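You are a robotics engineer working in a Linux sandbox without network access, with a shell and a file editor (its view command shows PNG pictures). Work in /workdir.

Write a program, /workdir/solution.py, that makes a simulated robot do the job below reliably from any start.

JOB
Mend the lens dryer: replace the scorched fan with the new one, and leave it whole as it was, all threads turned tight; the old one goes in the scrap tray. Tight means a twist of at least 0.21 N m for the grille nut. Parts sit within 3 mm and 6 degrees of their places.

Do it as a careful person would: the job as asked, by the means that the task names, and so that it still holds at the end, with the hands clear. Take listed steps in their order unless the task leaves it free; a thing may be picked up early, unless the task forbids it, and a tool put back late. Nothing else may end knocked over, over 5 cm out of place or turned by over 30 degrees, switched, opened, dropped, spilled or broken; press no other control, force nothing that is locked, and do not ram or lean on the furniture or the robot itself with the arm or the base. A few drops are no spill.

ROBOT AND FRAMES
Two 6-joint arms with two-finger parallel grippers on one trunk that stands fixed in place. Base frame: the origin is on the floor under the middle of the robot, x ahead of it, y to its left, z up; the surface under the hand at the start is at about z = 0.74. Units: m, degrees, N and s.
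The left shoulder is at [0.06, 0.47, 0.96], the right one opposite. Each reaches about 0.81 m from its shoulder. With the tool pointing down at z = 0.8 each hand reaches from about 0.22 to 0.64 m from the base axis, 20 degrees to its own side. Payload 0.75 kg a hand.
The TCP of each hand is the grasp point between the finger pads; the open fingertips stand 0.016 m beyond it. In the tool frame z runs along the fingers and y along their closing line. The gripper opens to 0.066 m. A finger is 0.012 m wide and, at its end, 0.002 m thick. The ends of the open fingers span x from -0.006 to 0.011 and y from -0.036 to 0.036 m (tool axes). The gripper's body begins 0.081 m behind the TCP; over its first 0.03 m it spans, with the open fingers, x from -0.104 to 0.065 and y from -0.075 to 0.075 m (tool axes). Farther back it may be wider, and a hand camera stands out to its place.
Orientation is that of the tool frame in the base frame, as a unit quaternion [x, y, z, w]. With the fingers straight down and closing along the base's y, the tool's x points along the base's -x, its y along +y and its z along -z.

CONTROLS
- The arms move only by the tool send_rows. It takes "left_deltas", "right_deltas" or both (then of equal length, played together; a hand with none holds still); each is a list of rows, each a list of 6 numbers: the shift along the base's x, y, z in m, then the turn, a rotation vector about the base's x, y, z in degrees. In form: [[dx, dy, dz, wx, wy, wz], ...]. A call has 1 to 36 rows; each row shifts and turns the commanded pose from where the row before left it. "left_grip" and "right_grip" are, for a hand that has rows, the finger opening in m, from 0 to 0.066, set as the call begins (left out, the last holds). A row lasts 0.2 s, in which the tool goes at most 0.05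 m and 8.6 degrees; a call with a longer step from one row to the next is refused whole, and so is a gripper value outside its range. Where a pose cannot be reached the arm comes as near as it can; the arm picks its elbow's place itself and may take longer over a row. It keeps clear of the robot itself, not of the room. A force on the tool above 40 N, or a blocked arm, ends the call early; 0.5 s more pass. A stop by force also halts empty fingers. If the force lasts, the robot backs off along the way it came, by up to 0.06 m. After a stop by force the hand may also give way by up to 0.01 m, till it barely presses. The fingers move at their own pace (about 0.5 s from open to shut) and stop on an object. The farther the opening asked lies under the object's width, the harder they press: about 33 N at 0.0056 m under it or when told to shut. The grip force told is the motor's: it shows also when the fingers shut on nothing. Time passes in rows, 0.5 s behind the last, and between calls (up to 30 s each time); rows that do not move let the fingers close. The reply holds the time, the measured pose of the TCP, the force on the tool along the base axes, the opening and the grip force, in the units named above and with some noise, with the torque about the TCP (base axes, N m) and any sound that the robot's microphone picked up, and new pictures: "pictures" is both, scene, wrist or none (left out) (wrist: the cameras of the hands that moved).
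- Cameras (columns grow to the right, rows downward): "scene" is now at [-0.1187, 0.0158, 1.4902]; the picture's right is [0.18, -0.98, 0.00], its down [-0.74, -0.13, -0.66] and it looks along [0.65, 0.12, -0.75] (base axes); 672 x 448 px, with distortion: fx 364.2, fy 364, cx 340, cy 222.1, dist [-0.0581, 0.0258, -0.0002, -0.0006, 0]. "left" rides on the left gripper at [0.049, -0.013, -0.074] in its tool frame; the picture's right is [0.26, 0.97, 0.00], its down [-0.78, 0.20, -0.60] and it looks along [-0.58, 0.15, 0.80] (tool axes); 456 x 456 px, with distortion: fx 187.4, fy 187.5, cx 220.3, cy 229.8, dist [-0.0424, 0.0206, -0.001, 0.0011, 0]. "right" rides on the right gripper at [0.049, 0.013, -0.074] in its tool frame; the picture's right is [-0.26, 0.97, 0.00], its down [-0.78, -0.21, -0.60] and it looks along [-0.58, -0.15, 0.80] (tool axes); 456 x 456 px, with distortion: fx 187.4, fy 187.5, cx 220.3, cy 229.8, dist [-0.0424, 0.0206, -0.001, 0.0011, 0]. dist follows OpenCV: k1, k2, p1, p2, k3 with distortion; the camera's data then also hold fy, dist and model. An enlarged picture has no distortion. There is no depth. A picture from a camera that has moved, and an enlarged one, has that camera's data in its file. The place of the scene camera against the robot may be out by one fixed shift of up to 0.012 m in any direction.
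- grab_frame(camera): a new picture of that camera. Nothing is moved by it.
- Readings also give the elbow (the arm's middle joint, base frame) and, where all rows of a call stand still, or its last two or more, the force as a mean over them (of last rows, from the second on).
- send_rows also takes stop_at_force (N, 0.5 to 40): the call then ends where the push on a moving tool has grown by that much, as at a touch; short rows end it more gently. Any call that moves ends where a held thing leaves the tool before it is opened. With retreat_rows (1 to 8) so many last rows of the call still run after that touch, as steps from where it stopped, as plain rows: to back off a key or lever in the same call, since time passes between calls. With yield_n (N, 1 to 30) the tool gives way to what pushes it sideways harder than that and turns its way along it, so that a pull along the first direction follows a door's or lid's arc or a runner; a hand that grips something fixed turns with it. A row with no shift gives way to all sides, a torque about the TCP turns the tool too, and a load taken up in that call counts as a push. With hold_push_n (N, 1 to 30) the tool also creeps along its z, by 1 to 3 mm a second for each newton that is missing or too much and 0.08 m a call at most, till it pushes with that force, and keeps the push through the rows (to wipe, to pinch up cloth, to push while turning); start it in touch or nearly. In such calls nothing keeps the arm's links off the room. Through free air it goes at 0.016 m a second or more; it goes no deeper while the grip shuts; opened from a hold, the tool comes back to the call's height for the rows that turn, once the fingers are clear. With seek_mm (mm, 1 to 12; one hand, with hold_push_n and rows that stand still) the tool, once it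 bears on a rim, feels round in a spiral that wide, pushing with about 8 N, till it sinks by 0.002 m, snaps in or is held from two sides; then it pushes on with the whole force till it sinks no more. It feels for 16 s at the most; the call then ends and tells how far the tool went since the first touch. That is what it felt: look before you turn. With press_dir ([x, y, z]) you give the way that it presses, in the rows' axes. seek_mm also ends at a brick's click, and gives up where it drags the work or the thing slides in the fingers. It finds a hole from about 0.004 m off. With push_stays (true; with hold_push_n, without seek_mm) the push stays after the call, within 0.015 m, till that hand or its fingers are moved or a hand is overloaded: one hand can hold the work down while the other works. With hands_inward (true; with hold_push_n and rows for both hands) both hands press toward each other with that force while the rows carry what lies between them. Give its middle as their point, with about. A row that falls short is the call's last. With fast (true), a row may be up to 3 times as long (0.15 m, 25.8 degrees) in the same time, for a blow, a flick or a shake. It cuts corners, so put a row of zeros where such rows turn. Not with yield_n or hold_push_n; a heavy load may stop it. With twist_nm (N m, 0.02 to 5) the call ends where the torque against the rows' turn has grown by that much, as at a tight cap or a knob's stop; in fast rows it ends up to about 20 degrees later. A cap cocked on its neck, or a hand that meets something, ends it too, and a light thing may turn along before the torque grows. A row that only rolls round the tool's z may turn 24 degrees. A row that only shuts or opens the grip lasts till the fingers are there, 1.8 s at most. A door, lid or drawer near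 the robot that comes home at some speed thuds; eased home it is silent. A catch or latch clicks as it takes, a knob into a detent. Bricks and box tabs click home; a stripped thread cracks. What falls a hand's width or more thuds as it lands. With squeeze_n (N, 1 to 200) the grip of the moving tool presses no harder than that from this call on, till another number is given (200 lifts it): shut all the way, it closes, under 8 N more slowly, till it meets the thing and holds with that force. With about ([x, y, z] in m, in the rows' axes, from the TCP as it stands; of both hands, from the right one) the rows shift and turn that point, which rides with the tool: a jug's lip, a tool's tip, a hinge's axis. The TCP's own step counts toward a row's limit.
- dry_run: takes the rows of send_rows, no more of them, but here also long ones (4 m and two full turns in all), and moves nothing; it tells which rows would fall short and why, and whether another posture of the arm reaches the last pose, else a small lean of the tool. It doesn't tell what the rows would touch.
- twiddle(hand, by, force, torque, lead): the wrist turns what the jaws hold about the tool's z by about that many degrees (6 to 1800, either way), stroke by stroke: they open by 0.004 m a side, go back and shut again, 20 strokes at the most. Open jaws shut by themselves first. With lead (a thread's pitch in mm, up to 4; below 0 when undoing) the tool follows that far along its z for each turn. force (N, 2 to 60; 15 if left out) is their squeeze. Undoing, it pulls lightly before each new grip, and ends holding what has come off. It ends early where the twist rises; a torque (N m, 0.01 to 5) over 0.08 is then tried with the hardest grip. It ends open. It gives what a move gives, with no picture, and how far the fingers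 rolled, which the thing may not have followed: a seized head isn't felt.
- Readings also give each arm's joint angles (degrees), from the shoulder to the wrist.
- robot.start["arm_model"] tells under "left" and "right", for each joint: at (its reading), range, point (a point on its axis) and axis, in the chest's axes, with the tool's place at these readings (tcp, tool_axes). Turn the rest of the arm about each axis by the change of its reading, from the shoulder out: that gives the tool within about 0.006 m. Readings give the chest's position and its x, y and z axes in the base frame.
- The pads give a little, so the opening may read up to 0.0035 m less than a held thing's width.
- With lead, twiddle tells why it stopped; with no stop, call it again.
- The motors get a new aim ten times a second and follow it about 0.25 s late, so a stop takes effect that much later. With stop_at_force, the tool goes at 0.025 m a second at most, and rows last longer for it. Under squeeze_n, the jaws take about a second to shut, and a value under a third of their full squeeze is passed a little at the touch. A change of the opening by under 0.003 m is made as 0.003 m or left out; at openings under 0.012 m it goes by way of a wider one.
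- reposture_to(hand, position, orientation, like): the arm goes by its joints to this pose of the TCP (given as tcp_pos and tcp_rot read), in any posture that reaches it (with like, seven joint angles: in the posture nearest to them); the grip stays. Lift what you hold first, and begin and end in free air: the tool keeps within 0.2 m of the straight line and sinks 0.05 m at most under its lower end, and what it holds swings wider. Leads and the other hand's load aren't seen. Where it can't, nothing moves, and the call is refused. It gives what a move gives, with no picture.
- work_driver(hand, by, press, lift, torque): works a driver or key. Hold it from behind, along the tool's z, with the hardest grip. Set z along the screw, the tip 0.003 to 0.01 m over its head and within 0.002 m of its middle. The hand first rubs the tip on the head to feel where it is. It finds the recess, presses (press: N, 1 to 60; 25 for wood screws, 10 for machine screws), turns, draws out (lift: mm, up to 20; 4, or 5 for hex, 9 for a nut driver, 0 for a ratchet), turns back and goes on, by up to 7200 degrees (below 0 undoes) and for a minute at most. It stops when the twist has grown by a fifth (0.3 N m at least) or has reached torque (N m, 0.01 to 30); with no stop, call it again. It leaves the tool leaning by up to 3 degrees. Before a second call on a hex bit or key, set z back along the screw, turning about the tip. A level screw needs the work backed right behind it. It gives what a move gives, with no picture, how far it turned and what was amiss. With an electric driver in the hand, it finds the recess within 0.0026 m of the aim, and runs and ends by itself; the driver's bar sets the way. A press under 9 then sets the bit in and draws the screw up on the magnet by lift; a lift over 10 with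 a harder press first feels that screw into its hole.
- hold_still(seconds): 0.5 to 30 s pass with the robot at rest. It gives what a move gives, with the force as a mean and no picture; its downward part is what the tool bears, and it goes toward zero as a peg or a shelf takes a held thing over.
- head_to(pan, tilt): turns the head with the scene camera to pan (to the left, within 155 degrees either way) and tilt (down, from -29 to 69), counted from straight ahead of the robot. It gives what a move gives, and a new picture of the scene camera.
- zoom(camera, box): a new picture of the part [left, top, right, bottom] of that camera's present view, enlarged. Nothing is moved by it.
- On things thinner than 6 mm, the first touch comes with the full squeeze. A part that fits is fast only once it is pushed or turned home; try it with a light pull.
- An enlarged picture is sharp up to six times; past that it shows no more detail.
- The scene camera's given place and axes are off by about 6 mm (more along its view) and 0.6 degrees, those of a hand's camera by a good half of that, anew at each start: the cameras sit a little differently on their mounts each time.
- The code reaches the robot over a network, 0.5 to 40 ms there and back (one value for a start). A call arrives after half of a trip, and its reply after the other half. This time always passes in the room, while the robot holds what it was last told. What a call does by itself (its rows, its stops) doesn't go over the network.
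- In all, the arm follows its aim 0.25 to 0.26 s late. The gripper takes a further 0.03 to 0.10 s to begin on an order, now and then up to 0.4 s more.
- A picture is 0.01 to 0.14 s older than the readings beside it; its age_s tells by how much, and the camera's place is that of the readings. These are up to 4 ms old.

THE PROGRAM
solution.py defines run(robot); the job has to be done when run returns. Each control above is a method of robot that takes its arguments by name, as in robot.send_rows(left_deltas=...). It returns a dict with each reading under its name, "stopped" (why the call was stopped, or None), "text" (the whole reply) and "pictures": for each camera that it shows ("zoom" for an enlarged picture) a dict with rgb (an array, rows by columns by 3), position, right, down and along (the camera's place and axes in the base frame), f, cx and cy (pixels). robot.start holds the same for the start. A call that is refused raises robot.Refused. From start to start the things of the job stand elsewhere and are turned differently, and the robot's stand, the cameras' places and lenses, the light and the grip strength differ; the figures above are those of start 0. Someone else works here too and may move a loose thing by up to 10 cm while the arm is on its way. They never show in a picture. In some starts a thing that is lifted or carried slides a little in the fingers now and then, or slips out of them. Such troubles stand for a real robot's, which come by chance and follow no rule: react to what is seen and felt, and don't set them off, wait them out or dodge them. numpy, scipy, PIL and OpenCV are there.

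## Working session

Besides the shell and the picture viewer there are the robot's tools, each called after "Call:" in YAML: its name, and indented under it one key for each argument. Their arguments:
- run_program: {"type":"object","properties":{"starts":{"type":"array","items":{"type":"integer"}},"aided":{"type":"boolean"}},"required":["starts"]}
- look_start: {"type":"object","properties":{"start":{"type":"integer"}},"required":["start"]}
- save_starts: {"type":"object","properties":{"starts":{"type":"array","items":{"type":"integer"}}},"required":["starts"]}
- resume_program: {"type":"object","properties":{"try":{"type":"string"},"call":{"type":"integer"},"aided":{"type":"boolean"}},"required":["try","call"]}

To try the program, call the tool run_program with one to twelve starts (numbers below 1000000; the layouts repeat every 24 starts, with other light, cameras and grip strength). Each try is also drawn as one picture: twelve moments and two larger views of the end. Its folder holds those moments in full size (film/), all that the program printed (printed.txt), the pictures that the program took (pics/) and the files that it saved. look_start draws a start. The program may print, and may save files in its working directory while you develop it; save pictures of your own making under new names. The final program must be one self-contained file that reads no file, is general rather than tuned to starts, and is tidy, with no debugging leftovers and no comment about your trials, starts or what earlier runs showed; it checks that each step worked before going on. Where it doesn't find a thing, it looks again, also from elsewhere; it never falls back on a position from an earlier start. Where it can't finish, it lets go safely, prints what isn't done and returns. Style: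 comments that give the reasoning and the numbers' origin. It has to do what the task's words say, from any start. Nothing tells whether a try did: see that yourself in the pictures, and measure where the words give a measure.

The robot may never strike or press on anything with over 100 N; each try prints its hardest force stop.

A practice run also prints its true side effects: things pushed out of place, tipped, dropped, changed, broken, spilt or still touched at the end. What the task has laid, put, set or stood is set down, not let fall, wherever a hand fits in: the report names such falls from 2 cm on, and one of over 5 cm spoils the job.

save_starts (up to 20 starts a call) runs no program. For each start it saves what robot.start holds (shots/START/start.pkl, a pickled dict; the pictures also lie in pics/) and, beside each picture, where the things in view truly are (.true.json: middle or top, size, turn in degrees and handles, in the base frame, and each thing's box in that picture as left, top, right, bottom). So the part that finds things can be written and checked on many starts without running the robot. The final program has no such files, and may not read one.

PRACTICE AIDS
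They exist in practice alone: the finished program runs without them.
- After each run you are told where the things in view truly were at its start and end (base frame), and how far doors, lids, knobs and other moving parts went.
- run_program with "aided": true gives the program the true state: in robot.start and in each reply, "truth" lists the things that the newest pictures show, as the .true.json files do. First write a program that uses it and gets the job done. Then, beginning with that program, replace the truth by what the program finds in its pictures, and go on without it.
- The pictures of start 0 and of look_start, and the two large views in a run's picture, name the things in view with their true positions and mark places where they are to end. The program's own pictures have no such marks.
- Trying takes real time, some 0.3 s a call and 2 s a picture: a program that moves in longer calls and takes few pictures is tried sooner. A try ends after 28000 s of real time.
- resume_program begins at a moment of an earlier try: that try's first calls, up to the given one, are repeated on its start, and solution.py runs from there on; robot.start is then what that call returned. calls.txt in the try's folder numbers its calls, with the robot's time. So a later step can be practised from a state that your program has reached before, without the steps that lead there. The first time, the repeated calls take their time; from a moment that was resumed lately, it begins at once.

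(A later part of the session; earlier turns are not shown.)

```bash
cd /workdir/dev; ls; wc -l vis.py arm.py table.py job.py devlib.py; cat build.sh; cat s.sh; cat o.sh
```

```text
006_start23.pkl
006_start5.pkl
a1.py
a10.py
a2.py
a3.py
a4.py
a5.py
a6.py
a7.pkl
a7.py
a8.py
a9.py
a9b.py
arm.py
arm_old.py
b1.py
b2.py
b3.py
b4.py
b5.py
b6.py
b7.py
build.sh
c1.py
c2.pkl
c2.py
c3.py
c4.py
calls.py
dbg.py
devlib.py
e1.py
e10.py
e11.py
e12.py
e13.py
e2.py
e3.py
e4.py
e5.py
e6.py
e7.py
e8.py
e9.py
ed.py
elib.py
jl.py
job.py
job_old.py
kin.py
m.png
m1.png
m2.png
m3.png
mont.py
o.sh
off.py
r.py
s.sh
sc0.png
sc1.png
sc2.png
sc3.png
summ.py
table.py
tr.py
v.py
v2.py
vis.py
vis_old.py
xlib.py
  418 vis.py
  279 arm.py
   58 table.py
  617 job.py
   64 devlib.py
 1436 total
#!/bin/bash
cd /workdir/dev; cat vis.py arm.py table.py job.py devlib.py "$@" > ../solution.py; python3 -m py_compile ../solution.py
#!/bin/bash
# s.sh RUN : one line of steps, and the troubles of each try
for d in /workdir/runs/$1*; do echo "== $(basename $d) $(grep -c STEP $d/out.txt) steps, $(grep -c entered $d/out.txt) entries; $(grep -E 'END' $d/out.txt)"; grep -E -A1 'TROUBLE' $d/out.txt | grep -v '^--' | paste - - | sed 's/TROUBLE\tLooking afresh, since//' | cut -c1-130; grep -A12 -E 'Traceback|File "' $d/out.txt | tail -4 | cut -c1-200; done
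#!/bin/bash
# o.sh RUN from to : the printed lines between two call numbers
awk -v a=$2 -v b=$3 '{ if (match($0,/#[0-9]+/)) n=substr($0,RSTART+1,RLENGTH-1)+0; if (n>=a && n<=b) print }' /workdir/runs/$1*/out.txt | tr -s ' ' | sed 's/\[ /[/g' | cut -c1-${4:-135}
```

```bash
cd /workdir/dev; cat job.py
```

```text
STUD_TIP, SHAFT_TIP = 111 * MM, 60 * MM
LOOK_LEVEL, TRAVEL_LEVEL = TABLE + 155 * MM, TABLE + 200 * MM
PAD = np.array([1, 0, 12]) * MM
STROKE, PITCH, THREAD = 324 * DEG, 1 * MM, 6 * MM
TIGHT, TIGHTEN_TO = 0.27, 0.33
SEATED = 2.5 * MM


def hand_points(opening):
    """Points on the outside of the hand, in the tool frame."""
    finger = np.array([[x, y, z] for z, y, xs in ((16, 3, (-6, 11)), (-20, 18, (-15, 0, 16)), (-48, 35, (-26, 0, 20, 34)),
                                                  (-48, 60, (20, 34))) for x in xs]) * MM + [0, opening / 2, 0]
    body = [[x, y, -81] for x in np.linspace(-104, 65, 12) for y in np.linspace(-75, 75, 11) if x > -45 or abs(y) < 35]
    cameras = [[x, y, z] for x, z in ((35, -62), (50, -62), (68, -62), (-130, -120)) for y in (-30, -15, 0, 15, 30)]
    return np.vstack([finger, finger * [1, -1, 1], np.array(body + cameras) * MM])


class Thing:
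    """Something that stands on the table. Its frame lies in the middle of its foot."""
    round, fitted, askew = False, False, False

    def __init__(self, name, solids):
        self.name, self.solids, self.pose, self.last = name, solids, None, np.eye(4)
        self.height = max(solid.z1 for solid in solids)
        self.outline = np.vstack([shape.outline()[0][::6] for shape in solids[0].shapes]) @ np.eye(2, 3)

    def upright(self, pose):
        """The pose, set level on the table about the thing's middle."""
        return frame([*apply(pose, UP * self.height / 2)[:2], TABLE], yaw=heading_of(pose[:3, 0]))

    def put(self, pose):
        """Note a new pose. Every thing looks the same after a half turn; its ends keep their names."""
        self.pose = self.last = pose @ frame(yaw=np.pi * (pose[:3, 0] @ self.last[:3, 0] < 0))


class Part(Thing):
    """A thing with a seat on the base. While it is fitted, it lies on its studs or shaft, lift above that seat."""
    holes, first_lift, play = np.zeros((1, 3)), 0.0, 3.5 * MM

    def __init__(self, name, solids, x, z, fitted=True):
        super().__init__(name, solids)
        self.seat, self.fitted, self.lift, self.cant = frame([x * MM, 0, z * MM]), fitted, 0.0, 0.0

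    def on_base(self):
        return self.seat @ frame(UP * self.lift, turn([0, self.cant, 0]))


class Nut(Part):
    round, tip, width, opening, first_lift = True, STUD_TIP, 27 * MM, 50 * MM, THREAD
    snug, twist = False, 0.0

    def grasps(self):
        return [frame(12 * MM * UP - tool_down(0) @ PAD, tool_down(0))]


class Fan(Part):
    round, tip, width, opening = True, SHAFT_TIP, 16 * MM, 36 * MM

    def grasps(self):
        leant = [tool_down(0) @ turn([0, -lean * DEG, 0]) for lean in range(0, 31, 5)]
        return [frame(21 * MM * UP - R @ PAD, R) for R in leant]


class Plate(Part):
    tip, width, opening, play = STUD_TIP, 23 * MM, 45 * MM, 5 * MM
    holes = np.array([[-60, 0, 0], [60, 0, 0]]) * MM

    def grasps(self):
        grasp = frame([-54.5 * MM, 0, max(22 * MM, self.height)], tool_down(0))
        return [grasp, frame(yaw=np.pi) @ grasp]


class Job:
    def __init__(self, robot):
        self.robot = robot
        self.arms = [Arm(robot, side) for side in ("left", "right")]
        self.base, self.tray = Thing("dryer", BASE), Thing("scrap tray", TRAY)
        self.old, self.new = Fan("scorched fan", OLD_FAN, 0, 41.5), Fan("new fan", NEW_FAN, 0, 41.5, fitted=False)
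        self.plates = [Plate("fan shroud", SHROUD, 0, 40), Plate("heater plate", HEATER, 0, 68), Plate("top grille", GRILLE, 0, 83)]
        self.nuts = [Nut("first grille nut", NUT, -60, 98), Nut("second grille nut", NUT, 60, 98)]
        self.parts = [self.old, self.new] + self.plates + self.nuts
        self.arm, self.held, self.hold = self.arms[0], None, None
        self.scrapped, self.room, self.leeway = False, None, None
        self.drawn, self.fallen, self.tries = 0.0, None, []

    # Where things are

    def place_of(self, thing):
        if thing is self.held:
            return self.arm.pose @ self.hold
        return self.base.pose @ thing.on_base() if thing.fitted else thing.pose

    def goal_of(self, part):
        return raised(self.tray.pose, 4 * MM) if part is self.old else self.base.pose @ part.seat

    def over_tips(self, part):
        """How far the foot of each of the part's holes lies above the tips of the studs or the shaft."""
        return apply(inv(self.base.pose) @ self.place_of(part), part.holes)[:, 2] - part.tip

    def bodies(self, without=(), seen_from=np.eye(4)):
        things = [thing for thing in [self.base, self.tray] + self.parts if thing not in without]
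        return [(thing.solids, inv(seen_from) @ self.place_of(thing)) for thing in things
                if thing is self.held or (self.base if thing.fitted else thing).pose is not None]

    def match(self, thing, picture, camera, guess, doubt, lean=0.5 * DEG, but=None):
        """Fit a thing, with the parts on it, that stands within about doubt of the guess."""
        group = [part for part in self.parts if thing is self.base and part.fitted and part not in (self.held, but)]
        parts = [(thing.solids, np.eye(4))] + [(part.solids, part.on_base()) for part in group]
        guess = inv(camera) @ (guess if thing.askew else thing.upright(guess))
        found = fit(picture, parts, guess, [doubt, doubt, 0.13 * lean, lean, lean, doubt / 0.1], self.bodies([thing] + group, camera),
                    1.3 * doubt * picture.f[0] / np.linalg.norm(guess[:3, 3]), UP * thing.height / 2)
        if doubt > 8 * MM and found.share > 0.35:
            return self.match(thing, picture, camera, camera @ found.T, 8 * MM, lean, but)
        return found

    def find(self, thing, picture, camera):
        """Look for a thing on the table in a whole picture: where it was last, then wherever its colour shows."""
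        places = [point for point in blobs(picture, camera, thing.solids[0], 0) if self.is_free(thing, point)]
        yaws = [0] if thing.round else np.arange(0, 180, 22.5) * DEG
        best = None
        for guesses in [[thing.last]] + [[frame(point, yaw=yaw) for yaw in yaws] for point in places[:5]]:
            for guess in guesses:
                found = self.match(thing, picture, camera, guess, 30 * MM)
                if (found.share > 0.6 and found.count > 50 and self.is_free(thing, (camera @ found.T)[:3, 3])
                        and (best is None or found.count * found.share > best.count * best.share)):
                    best = found
            if best is not None and best.share > 0.8:
                break
        note('find', thing.name, best and (int(best.count), round(float(best.share), 2)))
        if best is not None:
            thing.put(thing.upright(camera @ best.T))
        return best is not None

    def is_free(self, thing, point):
        """Whether the thing's middle can be there: not in the leaflet with its pictures, nor in another thing."""
        return ((self.leeway is None or lookup(self.leeway, point) > 0)
                and all(solids[0].shapes[0].distance(apply(inv(T), [point])) > 5 * MM
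                        for solids, T in self.bodies([thing, self.tray, self.held])))

    def views(self):
        """Pictures of the table from ever more places: from the head first, then from the hands above it."""
        for arm in self.arms:
            self.park(arm)
        for pan, tilt in (0, 52), (30, 60), (-30, 60):
            data = self.robot.head_to(pan=pan, tilt=tilt)["pictures"]["scene"]
            picture = Picture(data, white_point(data["rgb"]))
            yield picture, picture.told
        for arm in self.arms:
            self.take_turn(arm)
            for y in 0.3, 0.05:
                point = np.array([0.42, y * np.sign(arm.shoulder[1]), 1.0])
                arm.travel(frame(point, tool_down(arm.facing(point))), TRAVEL_LEVEL)
                yield arm.shot()

    def survey(self):
        missing = [self.base, self.tray] + [part for part in self.parts if not part.fitted and part is not self.held]
        if self.scrapped:
            missing = [thing for thing in missing if thing not in (self.old, self.tray)]
        for thing in missing:
            thing.pose = None
        for picture, camera in self.views():
            missing = [thing for thing in missing if not self.find(thing, picture, camera)]
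            if self.room is None:
                self.room, self.leeway = map_table(picture, camera, self.bodies())
            if not missing:
                return
        raise Trouble(f"the {missing[0].name} is nowhere to be seen")

    def see(self, thing, doubt=8 * MM, but=None):
        """Measure a thing under the hand, and the part in the hand."""
        picture, camera = self.arm.shot()
        if self.held:
            self.see_held(picture, camera)
        lean = 4 if thing.askew or not self.arm.calibrated else 0.4 if thing is self.base else 1
        found = self.match(thing, picture, camera, thing.pose, doubt, lean * DEG, but)
        note_see(self, thing, found, camera)
        if found.share < 0.6:
            raise Trouble(f"the {thing.name} is not where it was")
        thing.put(camera @ found.T)
        return picture, camera

    def see_held(self, picture, camera):
        arm, part, fits = self.arm, self.held, []
        for slip, swing, radius in (2 * MM, 2 * DEG, 12), (6 * MM, 10 * DEG, 30):
            fits.append(fit(picture, [(part.solids, np.eye(4))], inv(arm.mount) @ self.hold, [slip] * 3 + [swing] * 3,
                            self.bodies([part], camera), radius, apply(inv(self.hold), PAD)))
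            if fits[-1].share > 0.7:
                break
        found = fits[-1] if fits[-1].share > fits[0].share + 0.15 else fits[0]
        note_held(self, found)
        if found.share < 0.4:
            raise Trouble(f"the {part.name} does not lie in the fingers as it should")
        self.hold = arm.mount @ found.T

    def see_lift(self, part, due):
        """Measure how a fitted part lies on its studs or shaft, and tell whether it is down at the lift that is due."""
        part.lift, part.cant = due, 0.0
        picture, camera = self.see(self.base, but=part)
        seat, best = self.base.pose @ part.seat, None
        cant = 3 * DEG if part in self.plates else 0.2 * DEG
        for lift in np.arange(due, part.tip - part.seat[2, 3] + 7 * MM, 7 * MM):
            found = fit(picture, [(part.solids, np.eye(4))], inv(camera) @ raised(seat, lift),
                        [0.5 * MM, 0.5 * MM, 5 * MM, 0.2 * DEG, cant, 0.2 * DEG], self.bodies([part], camera))
            if best is None or found.share > best.share + 0.1:
                best = found
            if best.share > 0.8:
                break
        offset = inv(seat) @ camera @ best.T
        note('      lift %.2f cant %.1f (%.2f)' % (offset[2, 3] / MM, offset[0, 2] / DEG, best.share), offset[:2, 3] / MM, part.name)
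        if best.share < 0.5 or np.linalg.norm(offset[:2, 3]) > 3 * MM:
            raise Trouble(f"the {part.name} is not seen on the dryer")
        down = apply(offset, part.holes)[:, 2].max() < due + part.play
        if not down:
            part.lift, part.cant = offset[2, 3], offset[0, 2]
        return down

    # Choosing arms, grasps and places

    def clearance(self, points, without):
        gap = (lookup(self.leeway, points) + 0.35 * (points[:, 2] - TABLE)).min()
        for solids, T in self.bodies(without):
            local = apply(inv(T), points)
            for solid in solids:
                low = local[local[:, 2] < solid.z1 + gap]
                if len(low):
                    gap = min(gap, solid.distance(low).min())
        return gap

    def approach(self, arm, part, grasp, place):
        """The cost and the tool's pose of the best way to hold the part so at that place."""
        on_base = place[2, 3] > TABLE + 20 * MM
        rise = TABLE + part.tip - place[2, 3] + 5 * MM if on_base else 10 * MM
        best = np.inf, None
        for yaw in np.arange(0, 360, 15) * DEG if part.round else [0]:
            tool = place @ frame(yaw=yaw) @ grasp
            _, radius, _, roll, *lean = arm.polar(tool)
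            stretch = arm.stretch(raised(tool, rise)) + (0 if on_base else 10 * MM)
            cost = np.exp(stretch / (15 * MM)) + np.hypot(*lean) / (15 * DEG) + (roll / (150 * DEG)) ** 2
            if stretch < (0 if on_base else 25 * MM) and radius > 0.2 and abs(roll) < 165 * DEG and cost < best[0]:
                gap = self.clearance(apply(tool, hand_points(part.opening)), [part])
                cost += 3 * np.exp(-gap / (10 * MM))
                if gap > 0 and cost < best[0]:
                    best = cost, tool
        return best

    def tool_for(self, arm, part, grasp, place):
        tool = self.approach(arm, part, grasp, place)[1]
        if tool is None:
            raise Trouble(f"the {arm.side} hand cannot hold the {part.name} at {place[:2, 3].round(2)}")
        return tool

    def choose(self, part, *places):
        """The arm and grasp that suit all the places best, or None."""
        options = [(sum(self.approach(arm, part, grasp, place)[0] for place in places), arm, grasp)
                   for arm in self.arms for grasp in part.grasps()]
        cost, arm, grasp = min(options, key=lambda option: option[0])
        return (arm, grasp) if np.isfinite(cost) else None

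    def free_spot(self, part, near, users):
        """The place on the bare table nearest to a point where each (arm, grasp) of the users can hold the part."""
        R = turn(UP * heading_of(self.place_of(part)[:3, 0]))
        cells = CELLS[::4, ::4].reshape(-1, 3)
        rims = cells[:, None] + np.vstack([part.outline, part.outline / 2]) @ R.T
        room = lookup(self.room, rims).min(1) + 10 * MM
        for solids, T in self.bodies([part]):
            for shape in solids[0].shapes:
                room = np.minimum(room, shape.distance(apply(inv(T), rims.reshape(-1, 3))).reshape(len(cells), -1).min(1))
        order = np.argsort(np.linalg.norm((cells - near)[:, :2], axis=1) + 5 * np.maximum(45 * MM - room, 0))
        for cell in cells[order[room[order] > 25 * MM]]:
            if all(self.approach(arm, part, grasp, frame(cell, R))[0] < 1.2 for arm, grasp in users):
                return frame(cell, R)
        raise Trouble(f"there is no room to lay the {part.name} down")

    # Handling

    def park(self, arm):
        if not arm.parked:
            arm.travel(frame([0.3, arm.shoulder[1], 1.0], tool_down(0)), TRAVEL_LEVEL)
            arm.parked = True

    def take_turn(self, arm):
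        """Only one arm at a time is over the table."""
        if arm is not self.arm:
            self.park(self.arm)
        self.arm, arm.parked = arm, False

    def hover(self, arm, tool, thing, **options):
        """Bring the hand over a tool pose, above all that stands there, and look at the thing."""
        self.take_turn(arm)
        near = np.linalg.norm((tool - arm.pose)[:2, 3]) < 0.13
        arm.travel(raised(tool, LOOK_LEVEL - tool[2, 3]), LOOK_LEVEL if near else TRAVEL_LEVEL, **options)
        if thing:
            self.see(thing, 25 * MM)

    def register(self, arm):
        """A first look at the dryer ties this arm's readings to the places that the head has seen."""
        if not arm.calibrated:
            place = self.base.upright(self.base.pose)
            R = tool_down(arm.facing(place[:3, 3]))
            self.hover(arm, frame(place[:3, 3] + 30 * MM * R[:, 0], R), self.base)
            arm.calibrate(place @ inv(self.base.pose) @ arm.pose)
            note('   offsets', arm.offsets / DEG, arm.shift / MM)
            self.base.put(place)

    def grip(self, part, tool):
        arm = self.arm
        if not arm.settle(tool, PAD, 1.2 * MM):
            raise Trouble(f"the fingers met something on their way to the {part.name}")
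        arm.relax()
        arm.nudge(grip=0)
        if abs(arm.width - part.width) > 3.5 * MM:
            raise Trouble(f"the fingers did not close on the {part.name}")
        arm.least_width = part.width - 4 * MM

    def take(self, part):
        self.hold, self.held = inv(self.arm.pose) @ self.place_of(part), part
        show(self.arm, 'gripped')
        if part.fitted:
            self.draw_off(part)
        part.fitted, part.pose, part.cant = False, None, 0.0

    def let_go(self, part):
        self.arm.nudge(grip=part.opening)
        self.held = None

    def come_down(self, part, thing, goal):
        """Lower the open fingers round the part; the goal is worked out anew after each look."""
        arm = self.arm
        for height in 22 * MM, 0:
            if np.linalg.norm((goal() - arm.pose)[:2, 3]) > 8 * MM:
                arm.move(raised(goal(), arm.pose[2, 3] - goal()[2, 3]))
            arm.move(raised(goal(), height), 0.1 if height else 0.03)
            if height:
                self.see(thing)

    def pick(self, part, choice=None):
        choice = choice or self.choose(part, self.place_of(part))
        if choice is None:
            raise Trouble(f"no hand gets at the {part.name}")
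        (arm, grasp), thing = choice, self.base if part.fitted else part
        tool = self.tool_for(arm, part, grasp, self.place_of(part))
        grasp = inv(self.place_of(part)) @ tool
        self.hover(arm, tool, thing, grip=part.opening)
        self.come_down(part, thing, lambda: self.place_of(part) @ grasp)
        self.grip(part, self.place_of(part) @ grasp)
        self.take(part)

    def draw_off(self, part):
        """Lift the held part off its studs or shaft, and see that the dryer has not come up with it."""
        arm = self.arm
        clear = lambda: self.over_tips(part).max()
        for _ in range(12):
            if clear() > 3 * MM or arm.force[2] < -16:
                break
            arm.slide(min(5 * MM - clear(), 12 * MM))
            show(arm, 'draw')
        self.see(self.base)
        note_rel(self, 'drawn')
        if clear() < -1 * MM:
            raise Trouble(f"the {part.name} does not come off")

    def touch_down(self, travel):
        """Sink till something bears the held part: the force rises, or the hand falls behind its aim."""
        arm = self.arm
        start, free = arm.pose[2, 3], min(arm.force[2], 4)
        for sunk in np.arange(3 * MM, travel, 3 * MM):
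            arm.slide(-3 * MM)
            show(arm, 'sink')
            if arm.force[2] > max(free + 4, 7) or arm.pose[2, 3] > start - sunk + 5 * MM:
                return
        raise Trouble(f"nothing bears the {self.held.name}")

    def lay(self, part, place, thing=None):
        """Set the held part down at a place on the table, or in a thing that stands there."""
        arm = self.arm
        tool = self.tool_for(arm, part, inv(self.hold), place)
        place = tool @ self.hold
        offset = inv(thing.pose) @ place if thing else None
        self.hover(arm, tool, thing)
        if thing:
            place = thing.pose @ offset
        else:
            self.see_held(*arm.shot())
        tool = place @ inv(self.hold)
        arm.move(raised(tool, 20 * MM))
        arm.move(raised(tool, 9 * MM), 0.03)
        self.touch_down(35 * MM)
        part.pose = part.last = self.place_of(part)
        self.let_go(part)
        arm.move(raised(arm.pose, 45 * MM))

    def thread(self, part, lift):
        """Lower the held part over its studs or shaft till it lies about lift above its seat."""
        arm = self.arm
        tool = self.tool_for(arm, part, inv(self.hold), self.goal_of(part))
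        seat = frame(part.seat[:3, 3], yaw=heading_of((inv(self.base.pose) @ tool @ self.hold)[:3, 0]))
        entry = part.tip - seat[2, 3]
        goal = lambda height: self.base.pose @ frame([x, y, height]) @ seat @ inv(self.hold)
        height = lambda: entry + self.over_tips(part).mean()
        self.hover(arm, tool, self.base)
        for x, y in np.array([[0, 0], [0, 0], [1, 0], [-1, 0], [0, 1], [0, -1]]) * 1.5 * MM:
            arm.move(goal(entry + 12 * MM), 0.06)
            self.see(self.base)
            arm.move(goal(entry + 4 * MM), 0.02)
            self.see(self.base)
            point = apply(self.hold, part.holes.mean(0))
            arm.settle(goal(entry + 3 * MM), point, 0.9 * MM)
            note_rel(self, 'aligned')
            for _ in range(6):
                if height() < entry - 1 * MM:
                    break
                arm.steer(goal(height()), point, 1.5 * MM)
                note_rel(self, 'sink')
            arm.slide(-6 * MM)
            self.see_held(*arm.shot())
            note_rel(self, 'entered')
            if self.over_tips(part).max() < -3.5 * MM:
                break
            arm.slide(entry + 4 * MM - height())
        else:
            raise Trouble(f"the {part.name} does not go on")
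        part.fitted = True
        for _ in range(8):
            if height() < lift + 5 * MM or arm.force[2] > 9:
                break
            arm.slide(-min(height() - lift - 2 * MM, 12 * MM))
            note_rel(self, 'down')
        if arm.force[2] < 7:
            self.touch_down(20 * MM)
        note_rel(self, 'borne')

    # Nuts

    def stroke_start(self, arm, nut, roll):
        """The tool's pose round a fitted nut, with the wrist rolled so far from its middle."""
        place = apply(self.base.pose @ nut.seat, UP * nut.lift)
        return frame(place, yaw=arm.facing(place) + roll) @ nut.grasps()[0]

    def shortfall(self, nut, shift=0.0):
        """By how much the better arm fails to reach over the nut's stud, were the dryer shifted lengthwise."""
        tool = self.base.pose @ frame([shift + nut.seat[0, 3], 0, nut.tip + 5 * MM]) @ nut.grasps()[0]
        return min(arm.stretch(tool) for arm in self.arms)

    def reach_round(self, nut, roll):
        choice = self.choose(nut, self.place_of(nut))
        if choice is None:
            raise Trouble(f"no hand gets at the {nut.name}")
        arm = choice[0]
        self.hover(arm, self.stroke_start(arm, nut, roll), self.base, grip=nut.opening)
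        self.come_down(nut, self.base, lambda: self.stroke_start(arm, nut, roll))
        return arm

    def unscrew(self, nut):
        arm, rise = self.reach_round(nut, -STROKE / 2), PITCH * STROKE / (2 * np.pi)
        nut.snug, nut.twist, nut.lift = False, 0.0, min(nut.lift, THREAD - rise)
        while True:
            self.see(self.base)
            self.grip(nut, self.stroke_start(arm, nut, -STROKE / 2))
            if nut.lift > THREAD:
                arm.roll(STROKE / 2)
                return self.take(nut)
            arm.roll(STROKE, rise)
            show(arm, 'turned')
            nut.lift += rise
            self.let_go(nut)
            arm.roll(-STROKE, step=20 * DEG)

    def screw_down(self, nut):
        arm, rise = self.reach_round(nut, STROKE / 2), PITCH * STROKE / (2 * np.pi)
        for _ in range(10):
            self.see(self.base)
            self.grip(nut, self.stroke_start(arm, nut, STROKE / 2))
            stopped = arm.roll(-STROKE, -rise, twist_nm=0.12)
            show(arm, 'turned')
            self.let_go(nut)
            if stopped:
                arm.move(raised(arm.pose, LOOK_LEVEL - arm.pose[2, 3]))
                arm.anchor()
                nut.snug = self.see_lift(nut, 0.0)
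                break
            nut.lift = max(nut.lift - rise, rise)
            arm.roll(STROKE, step=20 * DEG)
        if not nut.snug:
            raise Trouble(f"the {nut.name} does not run down to the grille")

    def tighten(self, nut):
        arm, idle, twists = self.reach_round(nut, 80 * DEG), [], []
        for _ in range(4):
            arm.roll(-5 * DEG)
            idle.append(arm.twist)
        self.see(self.base)
        self.grip(nut, self.stroke_start(arm, nut, 60 * DEG))
        for _ in range(50):
            arm.roll(-2.5 * DEG)
            twists.append(arm.twist - np.mean(idle))
            nut.twist = max(nut.twist, sum(twists[-2:]) / 2)
            if nut.twist > TIGHTEN_TO or sum(twist > 0.2 for twist in twists) > 7:
                break
        note('   twists', np.round(idle, 2).tolist(), np.round(twists, 2).tolist(), truth_of(nut.name, arm.pose[:3, 3]), truth_of('dryer'))
        self.let_go(nut)
        if nut.twist < TIGHT:
            raise Trouble(f"the {nut.name} takes a twist of only {nut.twist:.2f} N m")

    def draw_dryer(self, shift):
        """Slide the dryer lengthwise by its nearer nut; that way it neither tips nor twists the nut."""
        nut = min((nut for nut in self.nuts if nut.fitted), key=self.shortfall)
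        arm = self.reach_round(nut, 0)
        self.grip(nut, self.stroke_start(arm, nut, 0))
        before = self.base.pose
        way = frame(before[:3, 0] * (shift + np.sign(shift) * 4 * MM))
        arm.move(way @ arm.pose, 0.02)
        show(arm, 'drawn')
        self.let_go(nut)
        self.base.put(way @ before)
        self.hover(arm, arm.pose, self.base)
        self.drawn += (inv(before) @ self.base.pose)[0, 3]

    def bring_in_reach(self, nut):
        for shift in sorted(np.arange(-90, 91, 5) * MM, key=abs):
            if abs(shift) > 12 * MM and self.shortfall(nut, shift) < -12 * MM and any(other.fitted for other in self.nuts):
                return self.draw_dryer(shift)
        raise Trouble(f"the {nut.name}'s stud is out of reach")

    def put_back(self, _):
        self.draw_dryer(-self.drawn)

    # The steps of the job

    def put_down(self, part):
        users = [(self.arm, inv(self.hold)), self.choose(part, self.goal_of(part))]
        if self.approach(self.arm, part, inv(self.hold), self.goal_of(part))[1] is not None or users[1] is None:
            users.pop()
        self.lay(part, self.free_spot(part, self.base.pose[:3, 3], users))
        self.see(part)

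    def bring(self, part):
        """Take a part to its goal. If no one hand reaches both places, it is only picked up, to be handed on by the table."""
        choice = self.choose(part, self.place_of(part), self.goal_of(part))
        self.pick(part, choice)
        if choice and part is self.old:
            self.lay(part, self.goal_of(part), self.tray)
            self.scrapped = True
        elif choice:
            self.thread(part, part.first_lift)
            self.let_go(part)
            self.arm.slide(20 * MM, 0.05)
            self.hover(self.arm, self.arm.pose, None)
            self.see_lift(part, part.first_lift)

    def next_step(self):
        if self.held:
            return self.put_down, self.held
        near, far = sorted(self.nuts, key=self.shortfall)
        if self.old.fitted:
            for part in [far, near] + self.plates[::-1]:
                if part.fitted and part in self.nuts:
                    return self.unscrew if self.shortfall(part) < 0 else self.bring_in_reach, part
                if part.fitted:
                    return self.pick, part
        if not self.scrapped:
            return self.bring, self.old
        for part in [self.new] + self.plates:
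            if not part.fitted or part.lift:
                return self.pick if part.fitted else self.bring, part
        for nut in sorted([near, far], key=lambda nut: not nut.fitted):
            if not nut.snug:
                if self.shortfall(nut) > 0:
                    return self.bring_in_reach, nut
                return self.bring if not nut.fitted else self.screw_down if nut.lift <= THREAD else self.pick, nut
        if far.twist < TIGHT:
            return self.tighten if self.shortfall(far) < 0 else self.bring_in_reach, far
        if abs(self.drawn) > 12 * MM:
            return self.put_back, self.base
        if near.twist < TIGHT:
            return self.tighten, near

    def back_off(self):
        """Get the working hand free after a trouble: it keeps a loose part, and leaves one that is on the dryer."""
        arm, part = self.arm, self.held
        arm.least_width = 0.0
        arm.nudge()
        if part and arm.width < part.width - 4 * MM:
            self.held = None
        elif part and part.fitted:
            self.touch_down(part.tip)
            part.lift, self.held = part.first_lift, None
        if not self.held:
            arm.nudge(grip=min(max(arm.width, 16 * MM) + 20 * MM, 50 * MM))
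        arm.move(raised(arm.pose, max(TRAVEL_LEVEL - arm.pose[2, 3], 0)))
        arm.anchor()

    def work(self):
        self.survey()
        for arm in self.arms:
            self.register(arm)
        while step := self.next_step():
            note_step(self, step)
            self.tries.append(step[0].__name__ + step[1].name)
            if self.tries.count(self.tries[-1]) > 3:
                return
            step[0](step[1])

    def run(self):
        for attempt in range(8):
            try:
                if attempt:
                    self.back_off()
                self.work()
                break
            except (Trouble, self.robot.Refused) as trouble:
                note(tag(), 'TROUBLE')
                print(f"Looking afresh, since {trouble}.")
        for arm in self.arms:
            self.park(arm)
        note(tag(), 'END t%.0f' % self.arm.reply['time'], self.next_step() is None)
```

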